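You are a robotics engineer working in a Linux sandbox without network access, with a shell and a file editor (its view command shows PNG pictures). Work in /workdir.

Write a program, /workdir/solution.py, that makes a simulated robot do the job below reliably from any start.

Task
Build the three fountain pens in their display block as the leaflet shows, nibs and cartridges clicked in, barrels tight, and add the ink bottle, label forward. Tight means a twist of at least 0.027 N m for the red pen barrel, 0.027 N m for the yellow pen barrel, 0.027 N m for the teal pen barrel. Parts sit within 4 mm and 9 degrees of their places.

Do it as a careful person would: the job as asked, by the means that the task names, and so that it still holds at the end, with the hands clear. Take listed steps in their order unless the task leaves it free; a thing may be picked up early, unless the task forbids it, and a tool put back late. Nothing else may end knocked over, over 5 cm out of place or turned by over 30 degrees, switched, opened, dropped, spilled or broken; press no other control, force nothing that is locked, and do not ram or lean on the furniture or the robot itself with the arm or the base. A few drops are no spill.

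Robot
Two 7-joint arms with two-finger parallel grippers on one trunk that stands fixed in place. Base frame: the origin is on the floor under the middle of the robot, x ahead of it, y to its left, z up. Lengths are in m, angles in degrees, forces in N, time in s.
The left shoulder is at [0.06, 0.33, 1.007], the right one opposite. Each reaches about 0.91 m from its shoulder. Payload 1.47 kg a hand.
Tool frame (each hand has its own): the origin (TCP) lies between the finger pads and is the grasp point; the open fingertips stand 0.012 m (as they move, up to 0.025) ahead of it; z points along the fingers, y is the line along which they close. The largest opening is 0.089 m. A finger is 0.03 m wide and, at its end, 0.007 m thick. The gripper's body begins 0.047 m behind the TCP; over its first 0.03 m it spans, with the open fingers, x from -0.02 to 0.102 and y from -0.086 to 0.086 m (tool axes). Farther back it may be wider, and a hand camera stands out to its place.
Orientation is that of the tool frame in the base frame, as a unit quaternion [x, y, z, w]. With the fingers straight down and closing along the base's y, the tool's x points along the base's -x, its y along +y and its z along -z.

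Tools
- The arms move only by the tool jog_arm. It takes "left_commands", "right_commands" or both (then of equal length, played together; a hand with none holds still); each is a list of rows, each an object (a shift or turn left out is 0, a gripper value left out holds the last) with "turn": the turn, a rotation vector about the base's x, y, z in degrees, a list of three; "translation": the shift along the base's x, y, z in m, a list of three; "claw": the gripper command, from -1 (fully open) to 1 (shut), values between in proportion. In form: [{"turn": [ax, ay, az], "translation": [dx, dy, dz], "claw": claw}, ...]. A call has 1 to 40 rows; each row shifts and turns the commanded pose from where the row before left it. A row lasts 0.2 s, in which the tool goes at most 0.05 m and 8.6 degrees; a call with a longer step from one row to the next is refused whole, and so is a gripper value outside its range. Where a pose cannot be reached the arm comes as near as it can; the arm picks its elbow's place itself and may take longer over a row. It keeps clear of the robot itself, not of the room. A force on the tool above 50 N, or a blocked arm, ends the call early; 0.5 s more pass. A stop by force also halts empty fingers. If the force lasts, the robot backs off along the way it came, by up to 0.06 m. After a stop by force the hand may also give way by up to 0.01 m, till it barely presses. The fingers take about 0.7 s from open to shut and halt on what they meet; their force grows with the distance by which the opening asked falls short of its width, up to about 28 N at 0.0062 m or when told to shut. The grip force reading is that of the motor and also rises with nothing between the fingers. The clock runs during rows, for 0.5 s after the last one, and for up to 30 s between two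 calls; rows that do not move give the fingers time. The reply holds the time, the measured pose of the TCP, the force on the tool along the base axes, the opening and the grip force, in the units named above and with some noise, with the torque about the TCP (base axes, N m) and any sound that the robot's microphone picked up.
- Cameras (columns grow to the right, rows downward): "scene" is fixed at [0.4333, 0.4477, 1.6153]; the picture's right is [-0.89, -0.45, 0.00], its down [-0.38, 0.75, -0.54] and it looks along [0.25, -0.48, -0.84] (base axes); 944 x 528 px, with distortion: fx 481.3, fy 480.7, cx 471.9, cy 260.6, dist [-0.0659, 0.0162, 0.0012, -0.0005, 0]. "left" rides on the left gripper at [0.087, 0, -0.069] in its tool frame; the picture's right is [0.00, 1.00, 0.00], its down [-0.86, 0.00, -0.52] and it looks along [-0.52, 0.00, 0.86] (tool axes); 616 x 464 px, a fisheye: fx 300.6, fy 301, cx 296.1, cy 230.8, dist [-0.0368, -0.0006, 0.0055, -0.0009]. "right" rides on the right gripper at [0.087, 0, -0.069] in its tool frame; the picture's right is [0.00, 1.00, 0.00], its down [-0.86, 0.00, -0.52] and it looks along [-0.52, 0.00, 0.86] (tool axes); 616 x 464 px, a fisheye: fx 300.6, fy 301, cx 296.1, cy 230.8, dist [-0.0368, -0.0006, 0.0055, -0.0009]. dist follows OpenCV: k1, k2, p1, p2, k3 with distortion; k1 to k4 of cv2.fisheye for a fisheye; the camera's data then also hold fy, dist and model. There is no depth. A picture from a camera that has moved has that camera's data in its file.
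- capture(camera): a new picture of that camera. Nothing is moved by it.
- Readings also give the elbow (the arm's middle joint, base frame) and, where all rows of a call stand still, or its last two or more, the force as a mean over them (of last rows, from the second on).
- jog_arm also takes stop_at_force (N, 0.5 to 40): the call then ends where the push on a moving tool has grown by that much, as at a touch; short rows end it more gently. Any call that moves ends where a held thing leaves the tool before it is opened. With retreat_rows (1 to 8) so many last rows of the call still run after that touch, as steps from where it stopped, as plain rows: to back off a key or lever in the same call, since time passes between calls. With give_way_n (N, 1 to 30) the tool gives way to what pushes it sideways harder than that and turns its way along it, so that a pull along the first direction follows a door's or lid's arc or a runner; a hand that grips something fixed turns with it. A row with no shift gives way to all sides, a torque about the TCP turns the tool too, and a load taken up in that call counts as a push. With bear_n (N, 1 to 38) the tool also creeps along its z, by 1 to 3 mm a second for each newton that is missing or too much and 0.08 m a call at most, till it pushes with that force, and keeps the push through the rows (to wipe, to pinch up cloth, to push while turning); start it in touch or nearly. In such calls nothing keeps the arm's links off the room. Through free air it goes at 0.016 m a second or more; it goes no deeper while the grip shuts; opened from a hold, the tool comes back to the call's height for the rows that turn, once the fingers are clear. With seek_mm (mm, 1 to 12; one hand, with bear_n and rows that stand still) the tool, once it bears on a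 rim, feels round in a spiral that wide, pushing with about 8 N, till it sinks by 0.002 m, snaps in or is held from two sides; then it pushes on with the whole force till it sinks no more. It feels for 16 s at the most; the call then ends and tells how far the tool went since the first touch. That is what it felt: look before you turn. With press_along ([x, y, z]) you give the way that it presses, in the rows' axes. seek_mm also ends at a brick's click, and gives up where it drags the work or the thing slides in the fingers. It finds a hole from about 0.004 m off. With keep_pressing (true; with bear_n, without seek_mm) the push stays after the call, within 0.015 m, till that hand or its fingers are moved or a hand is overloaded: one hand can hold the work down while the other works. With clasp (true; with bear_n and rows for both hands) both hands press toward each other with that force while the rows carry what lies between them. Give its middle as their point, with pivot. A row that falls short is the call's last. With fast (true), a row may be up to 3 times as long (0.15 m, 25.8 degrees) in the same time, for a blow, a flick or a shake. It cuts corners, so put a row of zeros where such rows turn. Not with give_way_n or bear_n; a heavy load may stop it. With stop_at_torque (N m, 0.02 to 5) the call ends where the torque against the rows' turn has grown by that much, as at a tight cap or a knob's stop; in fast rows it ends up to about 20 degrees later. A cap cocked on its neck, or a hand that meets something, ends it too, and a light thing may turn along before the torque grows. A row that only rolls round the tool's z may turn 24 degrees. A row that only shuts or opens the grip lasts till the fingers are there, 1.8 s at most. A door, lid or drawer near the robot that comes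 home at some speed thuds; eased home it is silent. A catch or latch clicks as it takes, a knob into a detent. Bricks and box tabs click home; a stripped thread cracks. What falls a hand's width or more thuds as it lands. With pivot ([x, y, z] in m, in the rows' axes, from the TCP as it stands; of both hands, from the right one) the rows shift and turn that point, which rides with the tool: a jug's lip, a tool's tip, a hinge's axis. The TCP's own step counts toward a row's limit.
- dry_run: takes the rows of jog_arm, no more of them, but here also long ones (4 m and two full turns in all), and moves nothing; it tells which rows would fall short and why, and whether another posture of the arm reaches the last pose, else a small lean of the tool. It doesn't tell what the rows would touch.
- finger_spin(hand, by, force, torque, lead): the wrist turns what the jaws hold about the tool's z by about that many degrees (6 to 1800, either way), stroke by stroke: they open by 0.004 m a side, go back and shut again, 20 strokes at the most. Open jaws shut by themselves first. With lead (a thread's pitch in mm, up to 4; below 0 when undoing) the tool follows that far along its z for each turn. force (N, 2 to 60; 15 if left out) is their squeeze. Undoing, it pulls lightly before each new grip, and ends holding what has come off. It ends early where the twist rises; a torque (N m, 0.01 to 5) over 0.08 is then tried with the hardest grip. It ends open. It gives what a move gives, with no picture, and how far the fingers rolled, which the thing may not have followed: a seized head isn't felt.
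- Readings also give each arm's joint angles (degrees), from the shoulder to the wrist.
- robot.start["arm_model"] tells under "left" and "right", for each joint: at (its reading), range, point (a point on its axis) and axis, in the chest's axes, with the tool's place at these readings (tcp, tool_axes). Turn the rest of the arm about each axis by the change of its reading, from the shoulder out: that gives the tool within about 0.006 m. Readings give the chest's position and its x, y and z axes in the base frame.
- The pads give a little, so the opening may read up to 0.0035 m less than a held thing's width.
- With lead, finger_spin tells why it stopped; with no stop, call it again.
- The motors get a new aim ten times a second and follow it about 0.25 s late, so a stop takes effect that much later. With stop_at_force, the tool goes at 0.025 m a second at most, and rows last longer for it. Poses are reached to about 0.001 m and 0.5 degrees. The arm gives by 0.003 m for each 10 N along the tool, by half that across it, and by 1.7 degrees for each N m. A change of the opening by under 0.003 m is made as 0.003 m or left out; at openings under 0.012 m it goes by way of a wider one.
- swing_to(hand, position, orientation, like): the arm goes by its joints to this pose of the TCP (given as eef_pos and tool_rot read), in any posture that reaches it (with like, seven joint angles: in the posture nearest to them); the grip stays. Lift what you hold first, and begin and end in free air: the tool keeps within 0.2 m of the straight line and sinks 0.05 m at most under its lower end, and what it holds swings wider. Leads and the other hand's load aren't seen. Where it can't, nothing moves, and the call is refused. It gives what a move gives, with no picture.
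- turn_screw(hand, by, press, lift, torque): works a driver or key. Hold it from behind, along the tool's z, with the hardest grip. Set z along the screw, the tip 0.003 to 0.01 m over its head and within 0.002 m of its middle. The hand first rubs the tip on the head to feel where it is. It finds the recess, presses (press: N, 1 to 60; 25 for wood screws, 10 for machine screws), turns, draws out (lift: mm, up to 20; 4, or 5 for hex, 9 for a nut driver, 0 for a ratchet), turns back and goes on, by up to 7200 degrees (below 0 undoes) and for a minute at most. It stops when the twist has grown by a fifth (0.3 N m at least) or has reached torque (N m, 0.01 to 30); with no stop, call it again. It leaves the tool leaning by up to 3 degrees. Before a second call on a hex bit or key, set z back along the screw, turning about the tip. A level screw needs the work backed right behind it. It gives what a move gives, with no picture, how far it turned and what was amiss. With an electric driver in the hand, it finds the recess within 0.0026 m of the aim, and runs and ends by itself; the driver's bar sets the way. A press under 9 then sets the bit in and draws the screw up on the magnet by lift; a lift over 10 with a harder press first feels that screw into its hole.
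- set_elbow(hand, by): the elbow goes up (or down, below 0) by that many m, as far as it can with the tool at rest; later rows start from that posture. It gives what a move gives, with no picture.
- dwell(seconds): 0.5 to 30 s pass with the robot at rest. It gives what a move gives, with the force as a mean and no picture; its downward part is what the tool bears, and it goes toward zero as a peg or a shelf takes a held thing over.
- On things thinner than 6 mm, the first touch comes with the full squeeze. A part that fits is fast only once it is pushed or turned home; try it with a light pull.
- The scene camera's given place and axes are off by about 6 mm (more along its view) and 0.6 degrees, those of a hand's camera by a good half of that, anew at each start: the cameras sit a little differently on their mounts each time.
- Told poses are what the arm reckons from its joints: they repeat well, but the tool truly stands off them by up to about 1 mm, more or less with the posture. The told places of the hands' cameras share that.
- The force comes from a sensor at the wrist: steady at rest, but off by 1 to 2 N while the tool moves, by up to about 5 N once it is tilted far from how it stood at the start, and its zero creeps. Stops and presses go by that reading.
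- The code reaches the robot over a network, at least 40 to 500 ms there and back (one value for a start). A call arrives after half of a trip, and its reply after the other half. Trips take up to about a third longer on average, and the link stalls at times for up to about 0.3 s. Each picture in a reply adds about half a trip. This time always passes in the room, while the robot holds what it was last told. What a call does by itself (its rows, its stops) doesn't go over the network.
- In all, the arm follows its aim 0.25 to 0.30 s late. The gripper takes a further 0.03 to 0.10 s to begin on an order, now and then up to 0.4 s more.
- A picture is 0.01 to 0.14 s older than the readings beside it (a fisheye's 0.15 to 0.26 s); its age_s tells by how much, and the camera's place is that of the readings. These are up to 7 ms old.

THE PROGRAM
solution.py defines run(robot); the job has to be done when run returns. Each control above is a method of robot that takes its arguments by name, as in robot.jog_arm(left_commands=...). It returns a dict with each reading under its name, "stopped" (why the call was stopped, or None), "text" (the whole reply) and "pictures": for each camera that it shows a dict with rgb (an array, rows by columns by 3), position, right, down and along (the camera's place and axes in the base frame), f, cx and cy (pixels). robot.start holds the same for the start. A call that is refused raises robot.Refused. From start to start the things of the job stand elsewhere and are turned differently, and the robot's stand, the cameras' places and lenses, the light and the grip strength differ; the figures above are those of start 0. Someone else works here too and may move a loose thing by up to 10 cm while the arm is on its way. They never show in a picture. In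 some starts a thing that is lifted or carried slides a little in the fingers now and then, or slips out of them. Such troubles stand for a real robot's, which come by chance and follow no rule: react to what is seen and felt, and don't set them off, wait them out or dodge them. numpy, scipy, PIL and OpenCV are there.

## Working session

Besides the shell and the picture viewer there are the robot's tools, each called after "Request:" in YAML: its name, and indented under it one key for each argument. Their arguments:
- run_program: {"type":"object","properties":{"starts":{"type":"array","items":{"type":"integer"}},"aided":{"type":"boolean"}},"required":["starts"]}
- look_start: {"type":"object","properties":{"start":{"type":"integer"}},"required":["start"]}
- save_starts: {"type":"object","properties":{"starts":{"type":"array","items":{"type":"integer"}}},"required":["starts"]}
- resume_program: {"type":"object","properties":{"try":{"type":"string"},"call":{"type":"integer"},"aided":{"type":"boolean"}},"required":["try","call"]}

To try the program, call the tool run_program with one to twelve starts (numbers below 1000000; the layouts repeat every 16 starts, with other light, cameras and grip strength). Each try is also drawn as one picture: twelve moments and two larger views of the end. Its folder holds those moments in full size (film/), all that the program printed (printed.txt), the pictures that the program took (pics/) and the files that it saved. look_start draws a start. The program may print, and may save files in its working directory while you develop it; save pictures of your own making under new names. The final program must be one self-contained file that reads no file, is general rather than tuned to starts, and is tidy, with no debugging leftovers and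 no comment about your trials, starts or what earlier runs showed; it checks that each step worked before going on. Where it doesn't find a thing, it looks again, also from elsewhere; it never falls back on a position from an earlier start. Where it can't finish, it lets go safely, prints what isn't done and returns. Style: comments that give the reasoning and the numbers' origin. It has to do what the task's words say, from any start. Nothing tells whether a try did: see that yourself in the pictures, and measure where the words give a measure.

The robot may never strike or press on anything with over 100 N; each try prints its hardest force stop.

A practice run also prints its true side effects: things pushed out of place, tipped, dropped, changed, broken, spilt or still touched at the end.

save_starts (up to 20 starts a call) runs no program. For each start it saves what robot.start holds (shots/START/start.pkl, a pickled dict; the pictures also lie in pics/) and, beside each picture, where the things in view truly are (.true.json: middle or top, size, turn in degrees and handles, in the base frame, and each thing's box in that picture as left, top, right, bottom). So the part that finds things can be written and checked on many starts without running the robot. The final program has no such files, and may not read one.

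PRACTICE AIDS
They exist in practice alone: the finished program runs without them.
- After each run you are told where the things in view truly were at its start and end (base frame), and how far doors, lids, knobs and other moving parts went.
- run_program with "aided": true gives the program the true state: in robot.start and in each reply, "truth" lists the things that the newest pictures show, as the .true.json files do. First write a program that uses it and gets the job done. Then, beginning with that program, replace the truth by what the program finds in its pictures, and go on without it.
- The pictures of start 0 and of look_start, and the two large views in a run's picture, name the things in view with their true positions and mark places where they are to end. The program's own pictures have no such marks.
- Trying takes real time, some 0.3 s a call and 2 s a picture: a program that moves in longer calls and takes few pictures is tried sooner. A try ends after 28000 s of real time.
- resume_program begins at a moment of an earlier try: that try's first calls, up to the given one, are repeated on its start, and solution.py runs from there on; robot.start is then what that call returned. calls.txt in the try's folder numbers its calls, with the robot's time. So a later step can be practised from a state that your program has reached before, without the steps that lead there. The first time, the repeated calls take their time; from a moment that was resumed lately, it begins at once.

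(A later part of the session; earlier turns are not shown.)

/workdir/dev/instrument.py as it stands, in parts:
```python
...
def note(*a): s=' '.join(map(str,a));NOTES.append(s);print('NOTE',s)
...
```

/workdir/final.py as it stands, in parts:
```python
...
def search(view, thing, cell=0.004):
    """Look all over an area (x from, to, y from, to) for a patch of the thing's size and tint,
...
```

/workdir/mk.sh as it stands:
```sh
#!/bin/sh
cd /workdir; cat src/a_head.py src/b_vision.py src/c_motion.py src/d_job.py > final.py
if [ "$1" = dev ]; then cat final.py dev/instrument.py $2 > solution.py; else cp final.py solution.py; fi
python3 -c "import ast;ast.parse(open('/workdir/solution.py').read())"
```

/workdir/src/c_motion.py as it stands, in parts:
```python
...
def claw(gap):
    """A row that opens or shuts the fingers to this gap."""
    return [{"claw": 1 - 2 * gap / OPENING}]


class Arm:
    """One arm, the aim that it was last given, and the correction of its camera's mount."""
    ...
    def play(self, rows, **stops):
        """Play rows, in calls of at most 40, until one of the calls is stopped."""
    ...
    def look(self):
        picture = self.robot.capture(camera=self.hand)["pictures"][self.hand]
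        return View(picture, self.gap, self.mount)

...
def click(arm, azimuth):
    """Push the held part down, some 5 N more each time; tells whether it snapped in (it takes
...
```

```bash
cd /workdir; sed -n '131,149p;210,257p' runs/032_start56/log.txt | cut -c1-250 | grep -v "SEARCH\|LOC"; sed -n '398,420p' runs/032_start56/log.txt | cut -c1-330
```

```text
===== red nib add_part
add_part/sight/stand_off l 170.5 p [0.5925 0.215  0.8501] foot 0.8501 e [-0.1 -0.3  0.1] F [0.3, -0.2, 0.3] M [0.02, 0.07, 0.01] g 0.0299 0.0 q [ -4   9  17 136  15   6 -24]  
add_part/pick l 173.3 p [0.663  0.1887 0.8135] foot 0.8135 e [0.4 1.1 0.5] F [0.4, 0.0, 0.0] M [0.0, 0.06, 0.0] g 0.0299 0.0 q [  4  25  10 120   6   6 -15]  
add_part/pick/feel l 174.9 p [0.6631 0.1884 0.7972] foot 0.7972 e [0.4 0.5 0.2] F [0.2, 0.0, 0.0] M [0.0, 0.03, 0.0] g 0.0299 0.2 q [  4  27  10 120   5   4 -15]  
add_part/pick l 176.2 p [0.6632 0.1884 0.7975] foot 0.7975 e [0.5 0.5 0.5] F [0.4, -0.2, 0.5] M [0.01, 0.05, 0.0] g 0.0107 28.0 q [  4  27  10 120   5   4 -15]  
add_part l 177.5 p [0.6624 0.1883 0.8273] foot 0.7938 e [-0.3  0.4  0.3] F [0.6, -0.1, -0.4] M [0.01, 0.06, -0.01] g 0.0107 28.3 q [  4  23  10 120   6   8 -15]  
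add_part/insert/sight/stand_off l 179.8 p [0.5849 0.099  0.854 ] foot 0.8205 e [-0.   0.3  0.5] F [0.3, 0.1, -0.1] M [-0.01, 0.04, -0.01] g 0.0107 28.2 q [ 17  12   6 130  -6   8   4]  
add_part/insert l 181.3 p [0.658  0.0672 0.8539] foot 0.8204 e [ 0.1 -0.   0.3] F [0.1, 0.1, 0.4] M [-0.01, 0.04, 0.0] g 0.0107 27.7 q [ 18  25   5 111  -6  14   5]  
add_part/insert/peck/feel l 183.7 p [0.6583 0.0675 0.8209] foot 0.7874 e [ 0.4  0.3 -0.6] F [0.4, 0.0, 0.1] M [-0.01, 0.07, -0.01] g 0.0107 28.4 q [ 19  29   4 112  -7  10   5]  
add_part/insert/click l 185.0 p [0.6585 0.0666 0.8203] foot 0.7868 e [ 1.5 -1.   4.8] F [0.3, -0.1, 5.2] M [-0.01, 0.1, -0.01] g 0.0107 27.1 q [ 19  29   4 112  -7   9   6]  
add_part/insert/click l 186.2 p [0.6595 0.0666 0.8199] foot 0.7865 e [ 3.5 -2.1 10.5] F [0.4, -0.2, 11.2] M [-0.01, 0.08, 0.0] g 0.0107 27.6 q [ 19  29   4 112  -7   8   6]  
add_part/insert/click l 187.5 p [0.6591 0.0664 0.8191] foot 0.7857 e [ 4.9 -3.4 15.7] F [-0.1, -0.2, 15.7] M [-0.02, 0.13, -0.01] g 0.0107 27.2 q [ 19  29   4 112  -7   8   6]  ['heard: snap']
add_part/insert/click l 188.8 p [0.6585 0.0671 0.8196] foot 0.7861 e [ 0.2 -0.4  0.1] F [1.5, -1.5, 0.3] M [-0.13, -0.04, -0.01] g 0.0107 28.0 q [ 19  29   4 112  -7   9   5]  
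add_part/release l 189.8 p [0.6583 0.0676 0.8192] foot 0.7857 e [ 0.   0.1 -0.3] F [0.2, 0.0, -0.2] M [-0.01, 0.03, 0.0] g 0.0299 0.0 q [ 20  29   4 112  -8  10   6]  
add_part l 190.7 p [0.6579 0.0678 0.8451] foot 0.8451 e [-0.4  0.3  0.1] F [0.3, -0.1, -0.3] M [0.01, 0.04, 0.01] g 0.0299 0.0 q [ 19  26   5 111  -7  13   5]  
===== yellow cartridge add_part
add_part/sight/stand_off r 272.0 p [ 0.6626 -0.3078  0.8501] foot 0.8501 e [0.3 0.1 0.1] F [-0.2, -0.4, 0.1] M [0.07, -0.01, 0.01] g 0.0299 0.0 q [  2  17   0 123   0   9   0]  
add_part/pick r 274.2 p [ 0.7416 -0.3059  0.7985] foot 0.7985 e [-0.2 -0.1 -0.5] F [-0.3, -0.9, 0.0] M [0.12, 0.0, 0.06] g 0.0299 0.0 q [  2  36   0 104   0  10   0]  
add_part/pick/feel r 276.2 p [ 0.7416 -0.3056  0.7734] foot 0.7734 e [-0.1  0.2  0.4] F [-0.3, -0.8, 0.2] M [0.09, -0.01, 0.04] g 0.0299 0.1 q [  2  39   0 104   0   7   0]  
add_part/pick r 277.5 p [ 0.7416 -0.3056  0.7734] foot 0.7734 e [-0.1  0.2  0.4] F [-0.4, -0.7, 0.3] M [0.09, -0.02, 0.05] g 0.0072 27.4 q [  2  39   0 104   0   7   0]  
add_part r 278.8 p [ 0.7415 -0.3054  0.8035] foot 0.7751 e [-0.2  0.4  0.5] F [0.0, -1.0, -0.2] M [0.12, -0.01, 0.06] g 0.0072 28.1 q [  2  35   0 104   0  11   0]  
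add_part/insert/sight/stand_off r 282.6 p [ 0.612  -0.0269  0.8656] foot 0.8372 e [-0.2  0.1  0.2] F [-0.3, 0.0, 0.0] M [-0.01, -0.04, -0.02] g 0.0072 27.8 q [ 20  20   9 116  -9  14   6]  
add_part/insert r 284.3 p [0.6837 0.0115 0.8649] foot 0.8365 e [-0.4  0.2 -0.6] F [0.0, -0.5, 0.4] M [0.05, 0.03, 0.03] g 0.0072 28.4 q [ 22  34   7  94 -10  22   7]  
add_part/insert/peck/feel r 285.8 p [0.685  0.0116 0.8574] foot 0.8290 e [1.  0.3 4.5] F [0.0, -0.5, 0.4] M [0.06, 0.0, 0.02] g 0.0072 28.4 q [ 22  35   7  94 -10  21   7] STOP 
add_part/insert/peck r 287.1 p [0.6843 0.0112 0.8626] foot 0.8342 e [0.8 0.1 0.2] F [0.1, -0.1, 0.2] M [0.01, 0.02, 0.0] g 0.0072 27.9 q [ 22  34   7  95 -10  22   7]  
add_part/insert/peck/feel r 288.5 p [0.6838 0.0111 0.8576] foot 0.8292 e [0.  0.  4.7] F [-0.1, -0.2, 0.4] M [0.03, -0.03, 0.0] g 0.0072 27.9 q [ 22  35   7  95 -10  21   7] STOP 
add_part/insert/peck r 289.8 p [0.685  0.0106 0.8628] foot 0.8344 e [0.3 0.7 0.2] F [-0.4, -0.2, -0.3] M [0.04, -0.06, -0.01] g 0.0072 27.8 q [22 34  7 94 -9 22  6]  
add_part/insert/peck/feel r 291.1 p [0.6848 0.0096 0.8573] foot 0.8289 e [-0.  -0.5  4.4] F [-0.1, -0.1, 0.7] M [0.01, 0.0, 0.0] g 0.0072 28.0 q [ 22  35   7  95 -10  21   6] STOP 
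add_part/insert/peck r 292.4 p [0.6837 0.0118 0.8624] foot 0.8340 e [ 0.2 -0.9  0. ] F [0.0, -0.4, -0.2] M [0.04, -0.01, 0.01] g 0.0072 27.9 q [ 22  34   7  95 -10  22   7]  
add_part/insert/peck/feel r 293.7 p [0.6832 0.0125 0.8538] foot 0.8254 e [-0.4  0.1  0.9] F [-0.3, 0.0, 0.2] M [0.01, -0.03, -0.01] g 0.0072 27.9 q [ 23  35   7  95 -10  20   7]  
add_part/insert/click r 294.9 p [0.6833 0.0127 0.8513] foot 0.8229 e [0.6 0.8 4.4] F [-0.2, -0.4, 3.8] M [0.05, -0.02, 0.0] g 0.0072 28.3 q [ 23  35   7  95 -10  20   7]  
add_part/insert/click r 296.2 p [0.6828 0.0122 0.8462] foot 0.8178 e [1.1 0.9 5.3] F [-0.3, -0.3, 5.0] M [0.04, -0.02, -0.02] g 0.0072 28.1 q [ 23  36   6  96 -10  19   7]  
add_part/insert/click r 297.4 p [0.6843 0.012  0.8447] foot 0.8164 e [3.2 1.  9.9] F [-0.1, -0.3, 9.3] M [0.04, 0.01, 0.01] g 0.0072 27.4 q [ 23  36   6  96 -10  18   7]  
add_part/insert/click r 298.7 p [0.6825 0.0126 0.8392] foot 0.8109 e [ 3.   1.7 10.4] F [-0.1, -0.3, 10.0] M [0.06, -0.01, 0.0] g 0.0072 27.9 q [ 23  36   6  96 -10  17   8]  ['heard: snap']
add_part/insert/click r 299.8 p [0.6826 0.0122 0.8399] foot 0.8115 e [-0.6 -0.3  0.3] F [-0.1, -0.1, 0.8] M [0.05, -0.01, 0.0] g 0.0072 28.0 q [ 23  36   6  96 -10  19   7]  
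add_part/release r 300.8 p [0.6826 0.0122 0.8397] foot 0.8113 e [-0.6 -0.3  0.1] F [0.0, -0.3, 0.0] M [0.03, 0.01, 0.01] g 0.0299 0.0 q [ 23  36   6  95 -10  19   7]  
add_part r 301.9 p [0.6826 0.0122 0.8758] foot 0.8758 e [-0.6 -0.3  0.8] F [0.2, -0.6, -0.7] M [0.11, -0.01, 0.02] g 0.0299 0.1 q [22 33  7 94 -9 23  6]  
===== teal cartridge add_part
add_part/sight/stand_off r 304.3 p [ 0.6784 -0.2572  0.851 ] foot 0.8510 e [0.4 0.  1. ] F [0.0, -0.6, 0.1] M [0.08, 0.02, 0.03] g 0.0299 0.0 q [  4  20   2 119  -2  11   2]  
add_part/pick r 306.4 p [ 0.7573 -0.2471  0.7992] foot 0.7992 e [0.  0.5 0.2] F [-0.3, -0.6, -0.1] M [0.07, -0.04, 0.02] g 0.0299 0.0 q [ 5 39  2 99 -3 13  2]  
add_part/pick/feel r 308.4 p [ 0.7574 -0.2473  0.7727] foot 0.7727 e [ 0.2  0.1 -0.3] F [0.1, -0.7, -0.2] M [0.09, 0.02, 0.04] g 0.0299 0.0 q [ 5 42  1 98 -3 10  2]  
add_part/pick r 309.7 p [ 0.7574 -0.2473  0.7729] foot 0.7729 e [ 0.2  0.1 -0.1] F [0.0, -0.7, -0.2] M [0.08, -0.01, 0.04] g 0.0072 27.9 q [ 5 42  1 98 -3 10  2]  
add_part r 310.9 p [ 0.7572 -0.2476  0.8026] foot 0.7747 e [-0.  -0.2 -0.4] F [-0.1, -0.4, -0.1] M [0.04, 0.0, 0.01] g 0.0072 28.4 q [ 5 38  2 98 -3 13  2]  
add_part/insert/sight/stand_off r 314.4 p [ 0.6342 -0.0758  0.8645] foot 0.8366 e [-0.3  0.4 -0.4] F [0.2, -0.2, 0.0] M [0.03, 0.03, 0.01] g 0.0072 28.5 q [ 17  20   7 117  -8  14   6]  
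add_part/insert r 316.1 p [ 0.7096 -0.0425  0.8646] foot 0.8367 e [ 0.3 -0.3 -0.3] F [0.1, -0.1, 0.2] M [0.01, 0.04, 0.01] g 0.0072 27.9 q [18 34  7 94 -8 22  5]  
add_part/insert/peck/feel r 317.8 p [ 0.7095 -0.0424  0.8569] foot 0.8290 e [ 0.1 -0.2  4.5] F [-0.1, -0.2, 0.5] M [0.04, -0.03, -0.01] g 0.0072 27.4 q [18 35  7 95 -8 21  5] STOP 
add_part/insert/peck r 319.0 p [ 0.709  -0.0412  0.8619] foot 0.8340 e [ 0.3  0.1 -0. ] F [-0.2, -0.4, -0.4] M [0.05, -0.03, 0.0] g 0.0072 28.4 q [18 34  7 95 -8 22  5]  
add_part/insert/peck/feel r 320.3 p [ 0.7084 -0.0413  0.8532] foot 0.8253 e [-0.4  0.   0.8] F [-0.3, -0.4, 0.5] M [0.05, -0.03, 0.01] g 0.0072 27.6 q [18 35  7 95 -8 20  5]  
add_part/insert/click r 321.6 p [ 0.7086 -0.041   0.8509] foot 0.8230 e [0.7 0.7 4.5] F [-0.1, -0.4, 4.2] M [0.03, 0.01, 0.01] g 0.0072 27.7 q [18 35  6 96 -8 20  5]  
add_part/insert/click r 322.8 p [ 0.7079 -0.0419  0.8456] foot 0.8177 e [1.  0.4 5.2] F [-0.1, -0.4, 4.8] M [0.05, 0.0, 0.01] g 0.0072 27.7 q [18 35  6 96 -8 19  6]  
add_part/insert/click r 324.1 p [ 0.7091 -0.0417  0.844 ] foot 0.8162 e [2.7 0.5 9.7] F [-0.2, -0.5, 9.7] M [0.04, 0.0, 0.01] g 0.0072 28.5 q [18 36  6 96 -9 18  6]  
add_part/insert/click r 325.3 p [ 0.7077 -0.0415  0.8388] foot 0.8110 e [ 2.8  0.8 10.5] F [0.1, -0.3, 10.2] M [0.01, 0.02, -0.01] g 0.0072 28.0 q [18 36  6 96 -9 17  6]  ['heard: snap']
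add_part/insert/click r 326.4 p [ 0.7087 -0.0418  0.8392] foot 0.8113 e [ 0.2 -0.5  0. ] F [-0.2, -0.6, 1.1] M [0.07, 0.01, 0.02] g 0.0072 28.3 q [18 36  6 95 -8 19  6]  
add_part/release r 327.4 p [ 0.7087 -0.0418  0.8389] foot 0.8110 e [ 0.2 -0.5 -0.3] F [-0.2, -0.4, 0.0] M [0.04, -0.01, 0.0] g 0.0299 0.0 q [18 36  6 95 -8 19  6]  
add_part r 328.5 p [ 0.7079 -0.0417  0.8753] foot 0.8753 e [-0.6 -0.4  0.3] F [-0.1, -0.5, -0.1] M [0.07, -0.01, 0.01] g 0.0299 0.1 q [18 33  7 95 -8 23  5]  
===== ink bottle add_bottle
add_bottle/release r 643.2 p [ 0.7091 -0.0415  0.9143] foot 0.9143 e [-0.4  0.1 -0.4] F [-0.2, -0.8, 0.0] M [0.09, -0.01, 0.05] g 0.0603 0.1 q [  6  28  16 105 -40   4  32]  
add_bottle/face_label/find/go_home r 647.1 p [ 0.555  -0.2995  0.9946] foot 0.9946 e [ 0.   0.5 -0.4] F [-0.4, -0.6, -0.2] M [0.1, -0.04, 0.01] g 0.0603 0.1 q [-24 -11  26 125   6  45  -1]  
add_bottle/face_label/find r 647.9 p [ 0.555  -0.2995  0.9945] foot 0.9945 e [ 0.   0.5 -0.5] F [-0.3, -0.6, -0.2] M [0.09, -0.04, 0.0] g 0.0603 0.0 q [-24 -11  26 125   6  45  -1]  
  SEARCH Bottle [  0.5583  -0.0776 -44.5992] 0.66
  LOC 43 Bottle True [  0.5583  -0.0776 -44.5992] err [ -1.7   3.4 -89.6]
add_bottle/face_label/sight/stand_off r 651.5 p [ 0.4948 -0.1417  0.8593] foot 0.8593 e [-0.   0.2 -0.7] F [-0.4, -0.4, 0.0] M [0.03, -0.03, -0.03] g 0.0603 0.1 q [  9  -4  16 146  67  13 -82]  
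  SEARCH Bottle [  0.5587  -0.08   -45.47  ] 0.81
  LOC 44 Bottle True [ 0.5587 -0.08   44.53  ] err [-1.3  1.  -0.5]
  LABEL True
add_bottle/pick r 654.5 p [ 0.5532 -0.0846  0.8104] foot 0.8104 e [0.2 1.  0.4] F [-0.4, -0.3, 0.0] M [0.03, -0.04, -0.03] g 0.0603 0.0 q [  6  17  25 130  70   2 -85]  
add_bottle/pick/feel r 657.7 p [ 0.5531 -0.0854  0.7657] foot 0.7657 e [ 0.  -0.1 -0.3] F [0.0, -0.5, -0.7] M [0.07, -0.02, -0.01] g 0.0603 0.1 q [  -5   30   40  120  103   -8 -125]  
add_bottle/pick r 659.0 p [ 0.5532 -0.0855  0.7662] foot 0.7662 e [ 0.2 -0.1  0.2] F [-0.3, -0.1, -0.1] M [0.04, -0.03, -0.03] g 0.0348 27.9 q [  -5   30   40  121  102   -8 -125]  
add_bottle/go_home r 661.3 p [ 0.5526 -0.0857  0.9942] foot 0.9680 e [ -2.4 214.3  -0.8] F [-0.4, -0.1, -0.5] M [0.04, -0.07, -0.06] g 0.0 23.0 q [ -34   47   95   94  121  -57 -158] STOP ['heard: thud', 'stopped in row 9 (right hand): the held thing left the tool; the commanded pose is now the measured one']
NOTE UNFINISHED ink bottle add_bottle stopped in row 9 (right hand): the held thing left the tool; the commanded pose is now the measured one
add_bottle/sight/stand_off r 668.5 p [ 0.6529 -0.1276  0.8499] foot 0.8237 e [-0.3  0.  -0.1] F [-0.3, -0.5, 0.2] M [0.06, -0.03, 0.0] g 0.0 23.5 q [ 10  21  10 122   6   3 -13]  
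  SEARCH Block [ 0.6968 -0.0147 24.2073] 0.72
  LOC 45 Block True [ 0.6968 -0.0147 24.2073] err [0.8 0.3 0.2]
NOTE UNFINISHED ink bottle add_bottle it slipped from the fingers
ink bottle: it slipped from the fingers
release l 669.9 p [0.5548 0.2997 0.9948] foot 0.9948 e [ 0.2  0.2 -0.7] F [0.2, 0.3, -0.4] M [-0.04, 0.01, 0.0] g 0.0357 0.1 q [-28 -11  30 125   7  45  -2]  
release r 671.0 p [ 0.6534 -0.1279  0.8497] foot 0.8235 e [ 0.5 -0.3 -0.2] F [-0.4, -0.4, 0.0] M [0.05, -0.06, -0.01] g 0.0299 0.1 q [  9  21  10 122   6   3 -13]  
go_home r 673.9 p [ 0.5556 -0.3     0.9952] foot 0.9952 e [ 0.6 -0.   0.2] F [-0.2, -0.3, -0.3] M [0.05, -0.05, -0.01] g 0.0299 0.0 q [  2 -10   2 125  -1  44   5]  
```

```bash
cd /workdir; grep -l "left the tool" runs/*/log.txt runs/*/printed.txt 2>/dev/null | head -50; grep -h "left the tool" runs/*/log.txt | grep -v "^NOTE\|^red\|^ink\|^teal\|^yellow" | cut -c1-330; cat runs/032_start56/printed.txt | head -20
```

```text
runs/032_start49/log.txt
runs/032_start56/log.txt
runs/032_start49/printed.txt
runs/032_start56/printed.txt
add_part/insert/sight/stand_off r 483.7 p [0.6989 0.0369 0.903 ] foot 0.8757 e [ 1.1 -0.8 38.7] F [0.0, 0.5, 0.1] M [-0.07, -0.03, -0.01] g 0.0 22.6 q [  2  41  37  85 -40  32  24] STOP ['heard: thud', 'stopped in row 4 (right hand): the held thing left the tool; the commanded pose is now the measured one']
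add_bottle/go_home r 661.3 p [ 0.5526 -0.0857  0.9942] foot 0.9680 e [ -2.4 214.3  -0.8] F [-0.4, -0.1, -0.5] M [0.04, -0.07, -0.06] g 0.0 23.0 q [ -34   47   95   94  121  -57 -158] STOP ['heard: thud', 'stopped in row 9 (right hand): the held thing left the tool; the commanded pose is now the measured one']
UNFINISHED red cartridge add_part it does not go home
UNFINISHED red cartridge add_part it was not between the fingers
UNFINISHED red cartridge add_part it was not between the fingers
FAILED red cartridge
UNFINISHED ink bottle add_bottle stopped in row 9 (right hand): the held thing left the tool; the commanded pose is now the measured one
UNFINISHED ink bottle add_bottle it slipped from the fingers
UNFINISHED ink bottle add_bottle its label is on no side that the hand can reach
UNFINISHED ink bottle add_bottle the right hand fell short
UNFINISHED ink bottle add_bottle the right hand fell short
UNFINISHED ink bottle add_bottle its label is on no side that the hand can reach
UNFINISHED ink bottle add_bottle the right hand fell short
FAILED ink bottle
UNFINISHED ink bottle add_bottle the right hand fell short Not done: red cartridge, red barrel, ink bottle
```

```bash
cd /workdir; cat > dev/snap.py <<'E'
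import glob,re,sys
for f in sorted(glob.glob('runs/0*/log.txt')):
    step='';cur=[];out=[]
    for l in open(f):
        if l.startswith('====='):
            if cur: out.append((step,cur))
            step=l.split()[1][0]+l.split()[2][:3];cur=[]
        elif '/click' in l.split()[0] if l.split() else False:
            m=re.search(r'foot ([\d.]+).*F \[([-\d.]+), ([-\d.]+), ([-\d.]+)\]',l)
            cur.append((float(m[1]),float(m[4]),'snap' in l))
    s=''
    for st,c in out:
        k=[i for i,x in enumerate(c) if x[2]]
        if k: s+=' %s %.0f-%.0f(%d)'%(st,c[k[0]-1][1],c[k[0]][1],round(c[k[0]][0]*1e4)%1000)
        else: s+=' %s NONE max %.0f(%d)'%(st,max(x[1] for x in c),round(min(x[0] for x in c)*1e4)%1000)
    if s: print(f[5:16],s)
E
python3 dev/snap.py | tail -50
```

```text
025_start32  tnib 12-16(857) ynib 8-12(853) rnib 8-13(856) rcar 12-14(109) ycar 14-15(109) tcar 9-9(110)
025_start37  tnib 14-17(855) ynib 10-14(858) rnib 10-13(858) rcar 12-13(106) ycar 14-14(108) tcar 10-11(110)
025_start38  tnib 14-19(854) ynib 14-18(852) rnib 10-14(855) rcar 9-10(112) ycar 10-10(111) tcar 11-12(111)
025_start42  tnib 10-14(856) ynib 11-14(856) rnib 12-16(854) rcar 14-15(110) ycar 10-11(109) tcar 11-10(111)
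032_start49  tnib 9-13(859) ynib 14-18(854) rnib 10-15(860) ycar 9-10(110) tcar 9-10(110)
032_start51  tnib 10-14(858) ynib 10-14(850) rnib 10-15(850) rcar 14-15(108) ycar 10-10(111) tcar 10-12(109)
032_start52  tnib 10-15(851) ynib 10-15(855) rnib 11-16(855) rcar 10-10(109) ycar 19-21(108) tcar 10-11(113)
032_start54  tnib 12-17(856) ynib 12-16(854) rnib 13-17(853) rcar 12-13(110) ycar 18-18(105) tcar 14-16(109)
032_start55  tnib 14-18(853) ynib 13-18(851) rnib 14-18(851) rcar 13-13(110) ycar 9-8(110) tcar 20-20(106)
032_start56  tnib 10-15(856) ynib 10-15(854) rnib 11-16(857) rcar NONE max 26(156) ycar 9-10(109) tcar 10-10(110)
032_start57  tnib 9-14(862) ynib 11-16(858) rnib 12-17(856) rcar 10-10(113) ycar 10-11(110) tcar 10-11(112)
032_start58  tnib 10-16(854) ynib 10-16(854) rnib 11-15(857) rcar 10-10(114) ycar 10-10(108) tcar 10-10(111)
032_start59  tnib 9-13(857) ynib 10-14(856) rnib 10-15(855) rcar 8-8(112) ycar 8-9(113) tcar 8-9(112)
032_start60  tnib 10-14(856) ynib 11-15(848) rnib 12-18(855) rcar 13-14(109) ycar 12-14(113) tcar 17-18(108)
032_start61  tnib 10-14(856) ynib 10-14(856) rnib 9-15(851) rcar 10-11(110) ycar 10-12(107) tcar 10-12(109)
032_start63  tnib 10-13(860) ynib 10-14(857) rnib 10-15(855) rcar 13-15(110) ycar 9-10(112) tcar 13-14(110)
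```

```bash
cd /workdir; grep -n "21[0-9]\.\|22[0-9]\." runs/032_start56/calls.txt | cut -c1-150 | head -20; for s in "52 yellow" "54 yellow" "55 teal" "60 teal" "59 red"; do set -- $s; echo $s; awk "/===== $2 cartridge/{f=1;next} /=====/{f=0} f" runs/032_start$1/log.txt | grep "click\|feel" | tail -10| cut -c17-190; done; cat dev/x1.py
```

```text
139:139 211.3 s jog_arm
140:140 213.0 s jog_arm
141:141 214.2 s jog_arm
142:142 215.5 s jog_arm
143:143 216.8 s jog_arm
144:144 218.0 s jog_arm
145:145 219.3 s jog_arm
146:146 220.6 s jog_arm
147:147 221.9 s jog_arm
148:148 223.2 s jog_arm
149:149 224.8 s jog_arm
150:150 229.1 s jog_arm
151:151 229.2 s capture
52 yellow
el r 292.8 p [ 0.7373 -0.2443  0.7725] foot 0.7725 e [-0.3 -0.1 -0.5] F [-0.2, 0.3, 0.5] M [-0.05, 0.0, -0.01] g 0.03 0.1 q [  6  39   1 104  -2   8   2]  
peck/feel r 303.4 p [0.6993 0.0547 0.857 ] foot 0.8290 e [0.6 0.2 4.5] F [0.0, 0.2, 0.8] M [-0.05, 0.02, 0.0] g 0.0073 28.0 q [ 25  41   8  84 -10  26   6] STOP 
peck/feel r 306.3 p [0.6985 0.0548 0.8533] foot 0.8253 e [0.5 0.4 0.8] F [0.0, 0.1, 1.2] M [-0.06, 0.02, 0.01] g 0.0073 28.6 q [ 25  42   8  84 -10  25   6]  
click r 307.7 p [0.6985 0.0539 0.851 ] foot 0.8230 e [1.3 0.1 4.5] F [-0.2, 0.0, 4.7] M [-0.04, -0.02, 0.0] g 0.0073 27.8 q [ 25  42   7  84 -10  24   6]  
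click r 309.2 p [0.6975 0.0547 0.8459] foot 0.8179 e [1.2 0.8 5.4] F [-0.2, -0.4, 5.2] M [-0.05, 0.0, 0.01] g 0.0073 28.7 q [ 25  42   7  85 -10  24   6]  
click r 310.6 p [0.6985 0.0543 0.8449] foot 0.8170 e [ 2.4  0.8 10.5] F [-0.3, -0.2, 10.1] M [-0.05, 0.02, 0.01] g 0.0073 27.9 q [ 25  42   7  85 -10  23   6]  
click r 312.1 p [0.6991 0.0548 0.8436] foot 0.8157 e [ 3.7  1.5 15.2] F [-0.4, -0.8, 13.8] M [-0.06, 0.04, 0.02] g 0.0073 27.9 q [ 25  42   7  85 -10  22   6]  
click r 313.5 p [0.6991 0.0549 0.8433] foot 0.8154 e [ 5.   2.1 20.9] F [-0.9, -1.1, 19.4] M [-0.12, 0.04, 0.0] g 0.0073 27.7 q [ 25  42   7  86 -10  21   6]  
click r 314.9 p [0.6984 0.0546 0.8387] foot 0.8108 e [ 5.5  2.5 22.3] F [-0.9, -1.2, 20.6] M [-0.13, 0.07, 0.01] g 0.0073 28.1 q [ 26  42   7  86 -10  21   7]  ['heard: snap'
click r 316.6 p [0.6981 0.0544 0.8397] foot 0.8117 e [-0.4 -0.3  0.6] F [-0.2, -0.1, 1.2] M [-0.06, -0.02, 0.0] g 0.0073 27.8 q [ 25  43   7  84 -10  23   6]  
54 yellow
el r 307.7 p [ 0.7124 -0.2878  0.7729] foot 0.7729 e [-0.1 -0.  -0.1] F [-0.3, -0.3, 0.4] M [0.02, -0.01, 0.02] g 0.03 0.0 q [  4  35  -1 111   1   4   0]  
peck/feel r 317.9 p [0.7787 0.0091 0.8569] foot 0.8289 e [0.5 0.5 4.4] F [-0.2, -0.2, 0.9] M [-0.02, 0.01, 0.01] g 0.0072 27.7 q [22 53  5 64 -6 34  3] STOP 
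peck/feel r 320.5 p [0.7776 0.0077 0.8533] foot 0.8253 e [-0.  -0.1  0.8] F [-0.2, -0.3, 0.7] M [-0.02, 0.01, 0.01] g 0.0072 28.0 q [22 53  5 64 -6 33  3]  
click r 321.9 p [0.7779 0.0079 0.8511] foot 0.8232 e [1.2 0.5 4.7] F [-0.3, -0.4, 4.0] M [-0.02, -0.01, 0.01] g 0.0072 28.0 q [22 53  5 65 -6 32  3]  
click r 323.2 p [0.7767 0.0077 0.846 ] foot 0.8181 e [1.1 0.8 5.6] F [-0.2, -0.4, 5.1] M [-0.02, 0.0, 0.02] g 0.0072 27.8 q [22 53  5 66 -6 31  3]  
click r 324.6 p [0.7777 0.0072 0.8449] foot 0.8170 e [ 2.4  0.8 10.5] F [-0.4, -0.2, 9.6] M [-0.06, 0.01, 0.0] g 0.0072 28.1 q [22 53  5 66 -6 30  3]  
click r 325.9 p [0.7779 0.0074 0.844 ] foot 0.8161 e [ 3.5  1.1 15.6] F [-0.6, -0.7, 13.7] M [-0.07, 0.04, 0.01] g 0.0072 27.6 q [22 53  5 67 -6 30  3]  
click r 327.3 p [0.7783 0.0077 0.8431] foot 0.8152 e [ 5.   1.6 20.7] F [-1.2, -1.2, 18.2] M [-0.09, 0.11, 0.01] g 0.0072 28.0 q [22 53  5 67 -6 29  3]  
click r 328.6 p [0.7768 0.0075 0.8384] foot 0.8105 e [ 4.9  1.8 22. ] F [-0.4, -0.7, 18.3] M [-0.08, 0.05, 0.01] g 0.0072 28.1 q [22 52  5 68 -6 28  3]  ['heard: snap']
click r 330.1 p [0.7774 0.0069 0.8394] foot 0.8114 e [-0.2 -0.8  0.6] F [-0.1, -0.5, 1.3] M [-0.04, 0.02, 0.01] g 0.0072 27.6 q [22 54  5 65 -6 32  3]  
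55 teal
el r 284.5 p [ 0.6864 -0.2525  0.773 ] foot 0.7730 e [ 0.1 -0.2 -0. ] F [0.6, -0.4, 0.2] M [0.05, 0.1, 0.04] g 0.03 0.1 q [  8  32  -1 117  -1   2   2]  
peck/feel r 293.7 p [ 0.77  -0.043  0.853] foot 0.8249 e [ 0.1 -0.2  0.4] F [0.5, -0.4, 1.3] M [0.04, 0.08, 0.04] g 0.0072 25.0 q [19 46  4 77 -6 28  4]  
click r 295.0 p [ 0.7695 -0.0429  0.8508] foot 0.8228 e [0.6 0.3 4.3] F [0.4, -0.5, 5.0] M [0.01, 0.09, 0.02] g 0.0072 24.8 q [19 46  4 77 -6 27  4]  
click r 296.3 p [ 0.7697 -0.0433  0.8461] foot 0.8181 e [1.4 0.3 5.6] F [0.6, -0.3, 6.1] M [0.02, 0.11, 0.04] g 0.0072 25.1 q [19 46  4 78 -6 26  4]  
click r 297.6 p [ 0.7698 -0.0429  0.8449] foot 0.8169 e [ 2.3  0.9 10.4] F [0.4, -1.0, 10.2] M [0.02, 0.13, 0.05] g 0.0072 24.6 q [19 46  4 78 -6 26  4]  
click r 298.9 p [ 0.7706 -0.043   0.8443] foot 0.8163 e [ 3.8  1.2 15.8] F [-0.1, -1.1, 15.0] M [0.0, 0.17, 0.05] g 0.0072 24.9 q [19 46  4 78 -6 25  4]  
click r 300.2 p [ 0.7705 -0.0432  0.8435] foot 0.8155 e [ 5.1  1.4 21. ] F [-0.4, -1.6, 19.6] M [-0.04, 0.15, 0.04] g 0.0072 25.0 q [19 46  4 79 -6 24  4]  
click r 301.5 p [ 0.7694 -0.0431  0.8386] foot 0.8106 e [ 5.3  1.7 22.1] F [-0.1, -1.0, 19.7] M [-0.03, 0.08, 0.02] g 0.0072 24.5 q [19 46  4 79 -6 23  4]  ['heard: snap']
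click r 303.0 p [ 0.7695 -0.0434  0.8394] foot 0.8113 e [-0.5 -0.4  0.4] F [0.5, -0.6, 2.9] M [0.01, 0.11, 0.04] g 0.0072 25.3 q [19 47  4 77 -6 26  4]  
60 teal
el r 279.1 p [ 0.6905 -0.2262  0.7727] foot 0.7727 e [-0.  -0.  -0.3] F [-0.1, -0.8, 3.0] M [0.07, 0.2, 0.04] g 0.0301 0.1 q [  9  33   0 115  -3   2   2]  
peck/feel r 288.9 p [ 0.7123 -0.0316  0.8566] foot 0.8289 e [0.5 0.5 4.4] F [-0.3, -0.6, 3.6] M [0.0, 0.15, 0.02] g 0.007 28.2 q [20 36  6 93 -8 22  5] STOP 
peck/feel r 291.8 p [ 0.7112 -0.0322  0.853 ] foot 0.8253 e [0.1 0.3 0.8] F [0.0, -0.8, 3.5] M [0.0, 0.16, 0.02] g 0.007 27.8 q [20 36  5 94 -8 21  6]  
click r 293.1 p [ 0.711  -0.0323  0.8505] foot 0.8228 e [0.8 0.6 4.3] F [-0.1, -1.0, 7.5] M [0.01, 0.17, 0.04] g 0.007 27.4 q [20 36  5 94 -8 20  6]  
click r 294.4 p [ 0.7104 -0.0328  0.8456] foot 0.8179 e [0.9 0.4 5.4] F [0.1, -1.0, 8.3] M [0.02, 0.19, 0.05] g 0.007 27.9 q [20 36  5 94 -8 19  6]  
click r 295.8 p [ 0.711  -0.0322  0.8444] foot 0.8168 e [ 1.8  1.  10.3] F [0.1, -1.3, 12.8] M [-0.01, 0.16, 0.04] g 0.007 27.6 q [20 36  5 94 -8 19  6]  
click r 297.1 p [ 0.7123 -0.0321  0.8429] foot 0.8153 e [ 3.9  1.5 14.8] F [-0.6, -1.7, 17.1] M [-0.05, 0.25, 0.04] g 0.007 27.4 q [20 37  5 94 -8 18  6]  
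click r 298.4 p [ 0.7109 -0.0331  0.8384] foot 0.8108 e [ 4.1  1.  16.3] F [-0.4, -1.6, 18.5] M [-0.06, 0.2, 0.03] g 0.007 28.3 q [20 37  5 95 -8 17  6]  ['heard: snap']
click r 299.8 p [ 0.7112 -0.0328  0.8394] foot 0.8117 e [-0.  -0.6  0.6] F [0.2, -1.5, 3.9] M [-0.06, 0.15, 0.02] g 0.007 27.8 q [20 37  5 94 -8 19  6]  
59 red
el r 243.5 p [ 0.6756 -0.3352  0.7726] foot 0.7726 e [ 0.1 -0.1 -0.4] F [-0.5, 0.3, -1.0] M [-0.03, -0.15, -0.03] g 0.0296 0.0 q [  8  30  -5 120  24   0 -20]  
peck/feel r 254.1 p [0.7553 0.0714 0.8579] foot 0.8291 e [0.4 0.  4.6] F [-0.3, 0.8, 0.4] M [-0.1, -0.09, -0.07] g 0.0071 27.4 q [35 56 -8 59 10 37 -5] STOP 
peck/feel r 256.9 p [0.7543 0.0711 0.8577] foot 0.8289 e [ 0.4 -0.   4.4] F [0.0, 0.2, 0.1] M [-0.01, -0.07, -0.02] g 0.0071 27.7 q [35 55 -8 59 10 36 -5] STOP 
peck/feel r 259.6 p [0.7544 0.0722 0.8543] foot 0.8255 e [ 0.2 -0.3  1. ] F [-0.1, 0.4, -0.5] M [-0.01, -0.06, -0.02] g 0.0071 28.1 q [35 56 -8 59 10 36 -5]  
click r 260.9 p [0.7539 0.0725 0.8518] foot 0.8230 e [0.5 0.6 4.5] F [-0.2, 0.3, 3.6] M [-0.02, -0.07, -0.04] g 0.0071 27.5 q [35 56 -8 60 10 35 -5]  
click r 262.3 p [0.7535 0.0718 0.8466] foot 0.8178 e [0.6 0.6 5.3] F [-0.1, 0.6, 4.2] M [-0.02, -0.08, -0.03] g 0.0071 27.8 q [35 56 -8 60 10 34 -5]  
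click r 263.6 p [0.7542 0.0724 0.8454] foot 0.8167 e [ 1.5  1.4 10.2] F [0.0, 0.2, 7.9] M [-0.02, -0.04, -0.02] g 0.0071 27.7 q [35 56 -8 61 10 34 -5]  
click r 264.9 p [0.7536 0.072  0.8399] foot 0.8112 e [ 1.6  1.7 10.7] F [0.3, -0.1, 8.5] M [0.03, -0.01, 0.01] g 0.0071 27.7 q [35 56 -8 61 10 33 -5]  ['heard: snap']
click r 266.2 p [0.7542 0.072  0.8404] foot 0.8116 e [-0.3 -0.2  0.1] F [-0.2, 0.5, -1.1] M [0.05, -0.09, -0.02] g 0.0071 27.6 q [35 56 -8 60 10 34 -5]  


def _run(robot):
    a=Arm(robot,'left');a.hold=0.033
    z=a.rotation.apply([0,0,1]);az=np.degrees(np.arctan2(z[1],z[0]));H=a.point.copy()
    def tr():
        a.look();return [(TR['teal '+k]['yaw'],TR['teal '+k]['foot_top_z']) for k in ('pen cap','nib unit')]
    a.move(a.rows(H,stance(az+28,30)));note(tr())
    peck(a,H,0.794,0.788,0.001);note(tr())
    try: click(a,az+28)
    except Unfinished: pass
    note(tr());a.release(0.03);a.move(a.rows(at(H,0.85)));note(tr())
```

```bash
cd /workdir; cat > dev/x1.py <<'E'


def _run(robot):
    a=Arm(robot,'right');a.hold=0.0277
    z=a.rotation.apply([0,0,1]);az=np.degrees(np.arctan2(z[1],z[0]));H=a.point.copy()
    def tr():
        a.look();return [(k,TR[k]['centre'],TR[k]['size']) for k in TR if k.startswith('red')]
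    note(tr())
    note('click',click(a,az));note(tr())
    a.play(claw(0.02));note(tr());a.play(claw(0))
    note('click',click(a,az));note(tr())
E
./mk.sh dev dev/x1.py
```

```text
(no output)
```

Request:
resume_program:
  try: "032_start56"
  call: 142
  aided: true

```text
start 56: the program ran to its end; ended at 233 s after 17 calls; force stops 0; side effects: wj pen red ink is still touched; picture: runs/033_start56/film.png
truly, at the start (base frame, m): pen display block middle [0.696, -0.015, 0.756], turned -66.0 degrees; red pen cap middle [0.691, 0.27, 0.775], turned -63.0 degrees; yellow pen cap middle [0.718, 0.216, 0.775], turned -63.0 degrees; teal pen cap middle [0.664, 0.323, 0.775], turned -63.0 degrees; square ink bottle middle [0.56, -0.081, 0.77], turned -45.0 degrees; red nib unit middle [0.663, 0.188, 0.785], turned -63.0 degrees; red ink cartridge middle [0.701, -0.354, 0.769], turned -113.0 degrees; red pen barrel middle [0.78, -0.322, 0.785], turned -113.0 degrees; yellow nib unit middle [0.609, 0.295, 0.785], turned -63.0 degrees; yellow ink cartridge middle [0.724, -0.298, 0.769], turned -113.0 degrees; yellow pen barrel middle [0.756, -0.377, 0.785], turned -113.0 degrees; teal nib unit middle [0.636, 0.242, 0.785], turned -63.0 degrees; teal ink cartridge middle [0.748, -0.243, 0.769], turned -113.0 degrees; teal pen barrel middle [0.803, -0.267, 0.785], turned -113.0 degrees
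truly, at the end (base frame, m): pen display block middle [0.696, -0.015, 0.756], turned -66.0 degrees; red pen cap middle [0.657, 0.066, 0.781], turned -68.0 degrees; yellow pen cap middle [0.682, 0.012, 0.781], turned -68.0 degrees; teal pen cap middle [0.707, -0.043, 0.781], turned -67.0 degrees; square ink bottle middle [0.56, -0.081, 0.77], turned -45.0 degrees; red nib unit middle [0.658, 0.066, 0.808], turned -67.0 degrees; red ink cartridge middle [0.658, 0.066, 0.836], turned -76.0 degrees; red pen barrel middle [0.78, -0.323, 0.785], turned -113.0 degrees; yellow nib unit middle [0.683, 0.012, 0.808], turned -69.0 degrees; yellow ink cartridge middle [0.724, -0.3, 0.769], turned -113.0 degrees; yellow pen barrel middle [0.757, -0.378, 0.785], turned -113.0 degrees; teal nib unit middle [0.708, -0.042, 0.808], turned -66.0 degrees; teal ink cartridge middle [0.747, -0.245, 0.769], turned -113.0 degrees; teal pen barrel middle [0.803, -0.268, 0.785], turned -113.0 degrees; pen parts rack middle [0.665, 0.257, 0.765], turned -63.0 degrees; leaflet middle [0.997, 0.039, 0.873], turned -101.0 degrees
[('red pen cap', [0.658, 0.067, 0.781], [0.017, 0.02, 0.062]), ('red nib unit', [0.659, 0.067, 0.808], [0.016, 0.016, 0.043]), ('red ink cartridge', [0.66, 0.067, 0.849], [0.007, 0.007, 0.048]), ('red pen barrel', [0.78, -0.323, 0.785], [0.016, 0.016, 0.08])]
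click False
[('red pen cap', [0.657, 0.066, 0.781], [0.017, 0.02, 0.062]), ('red nib unit', [0.659, 0.067, 0.808], [0.016, 0.016, 0.043]), ('red ink cartridge', [0.659, 0.067, 0.84], [0.007, 0.007, 0.048]), ('red pen barrel', [0.78, -0.323, 0.785], [0.016, 0.016, 0.08])]
[('red pen cap', [0.657, 0.067, 0.781], [0.017, 0.02, 0.062]), ('red nib unit', [0.658, 0.067, 0.808], [0.016, 0.016, 0.043]), ('red ink cartridge', [0.658, 0.067, 0.841], [0.007, 0.007, 0.048]), ('red pen barrel', [0.78, -0.323, 0.785], [0.016, 0.016, 0.08])]
click True
[('red pen cap', [0.657, 0.066, 0.781], [0.017, 0.02, 0.062]), ('red nib unit', [0.658, 0.066, 0.808], [0.016, 0.016, 0.043]), ('red ink cartridge', [0.658, 0.066, 0.836], [0.007, 0.007, 0.048]), ('red pen barrel', [0.78, -0.323, 0.785], [0.016, 0.016, 0.08])] NOTE [('red pen cap', [0.657, 0.066, 0.781], [0.017, 0.02, 0.062]), ('red nib unit', [0.658, 0.066,
```

```bash
cd /workdir; grep -v NOTE runs/033_start56/log.txt | cut -c1-200
```

```text
click r 217.0 p [0.6585 0.0663 0.8506] foot 0.8229 e [ 0.5 -0.2  3.8] F [0.1, -0.1, 4.2] M [0.01, 0.03, 0.0] g 0.0072 28.2 q [ 26  36   8  93 -11  20   7]  
click r 218.2 p [0.6582 0.0668 0.8454] foot 0.8177 e [0.7 0.3 4.7] F [-0.3, -0.5, 5.2] M [0.05, -0.02, 0.01] g 0.0072 27.7 q [ 26  37   8  94 -11  20   8]  
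click r 219.5 p [0.6595 0.0669 0.8446] foot 0.8169 e [2.4 0.8 9.9] F [-0.9, -0.6, 10.8] M [0.02, 0.02, 0.0] g 0.0072 27.6 q [ 26  37   8  94 -12  19   8]  
click r 220.8 p [0.6594 0.067  0.8441] foot 0.8164 e [ 3.6  1.4 15.4] F [-0.7, -0.9, 15.5] M [-0.02, 0.06, 0.01] g 0.0072 28.0 q [ 26  37   8  94 -12  18   8]  
click r 222.0 p [0.6593 0.0674 0.8439] foot 0.8162 e [ 4.8  2.3 21.2] F [-1.7, -1.7, 21.4] M [-0.06, 0.14, 0.01] g 0.0072 27.5 q [ 26  37   8  94 -12  18   8]  
click r 223.3 p [0.6591 0.0676 0.8437] foot 0.8160 e [ 5.7  3.3 27. ] F [-1.6, -1.7, 26.1] M [-0.1, 0.12, 0.0] g 0.0072 27.5 q [ 27  37   8  95 -12  17   8]  
click r 224.9 p [0.6581 0.0666 0.8436] foot 0.8159 e [-0.8 -0.5 -0.5] F [-0.2, -0.1, 1.5] M [0.02, 0.03, 0.0] g 0.0072 28.0 q [ 26  37   8  93 -11  20   7]  
 r 226.2 p [0.6587 0.0664 0.8435] foot 0.8158 e [-0.1 -0.7 -0.6] F [0.0, -0.2, -0.1] M [0.03, 0.01, 0.01] g 0.02 0.0 q [ 26  37   8  93 -11  20   7]  
 r 227.6 p [0.6587 0.0665 0.8439] foot 0.8162 e [-0.1 -0.6 -0.2] F [0.1, -0.2, 0.3] M [0.03, 0.02, 0.02] g 0.0072 27.8 q [ 26  37   8  93 -11  20   7]  
click r 228.9 p [0.6592 0.0673 0.8435] foot 0.8158 e [1.2 0.8 5.4] F [-0.1, -0.5, 6.0] M [0.02, 0.04, 0.02] g 0.0072 28.1 q [ 26  37   8  93 -11  20   8]  
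click r 230.2 p [0.6597 0.0666 0.8428] foot 0.8151 e [ 2.8  1.3 10.8] F [-0.2, -0.4, 10.9] M [0.02, 0.03, 0.01] g 0.0072 27.9 q [ 26  37   8  94 -12  19   8]  
click r 231.4 p [0.6583 0.0664 0.8377] foot 0.8100 e [ 2.9  1.7 11.7] F [-0.3, -0.6, 11.6] M [0.01, 0.06, 0.01] g 0.0072 27.7 q [ 26  38   8  94 -12  18   8]  ['heard: snap']
click r 232.7 p [0.6584 0.0661 0.8383] foot 0.8106 e [-0.3 -0.4  0.2] F [0.2, 0.1, 0.8] M [0.07, 0.0, 0.01] g 0.0072 28.3 q [ 26  38   8  93 -11  20   7]  
```

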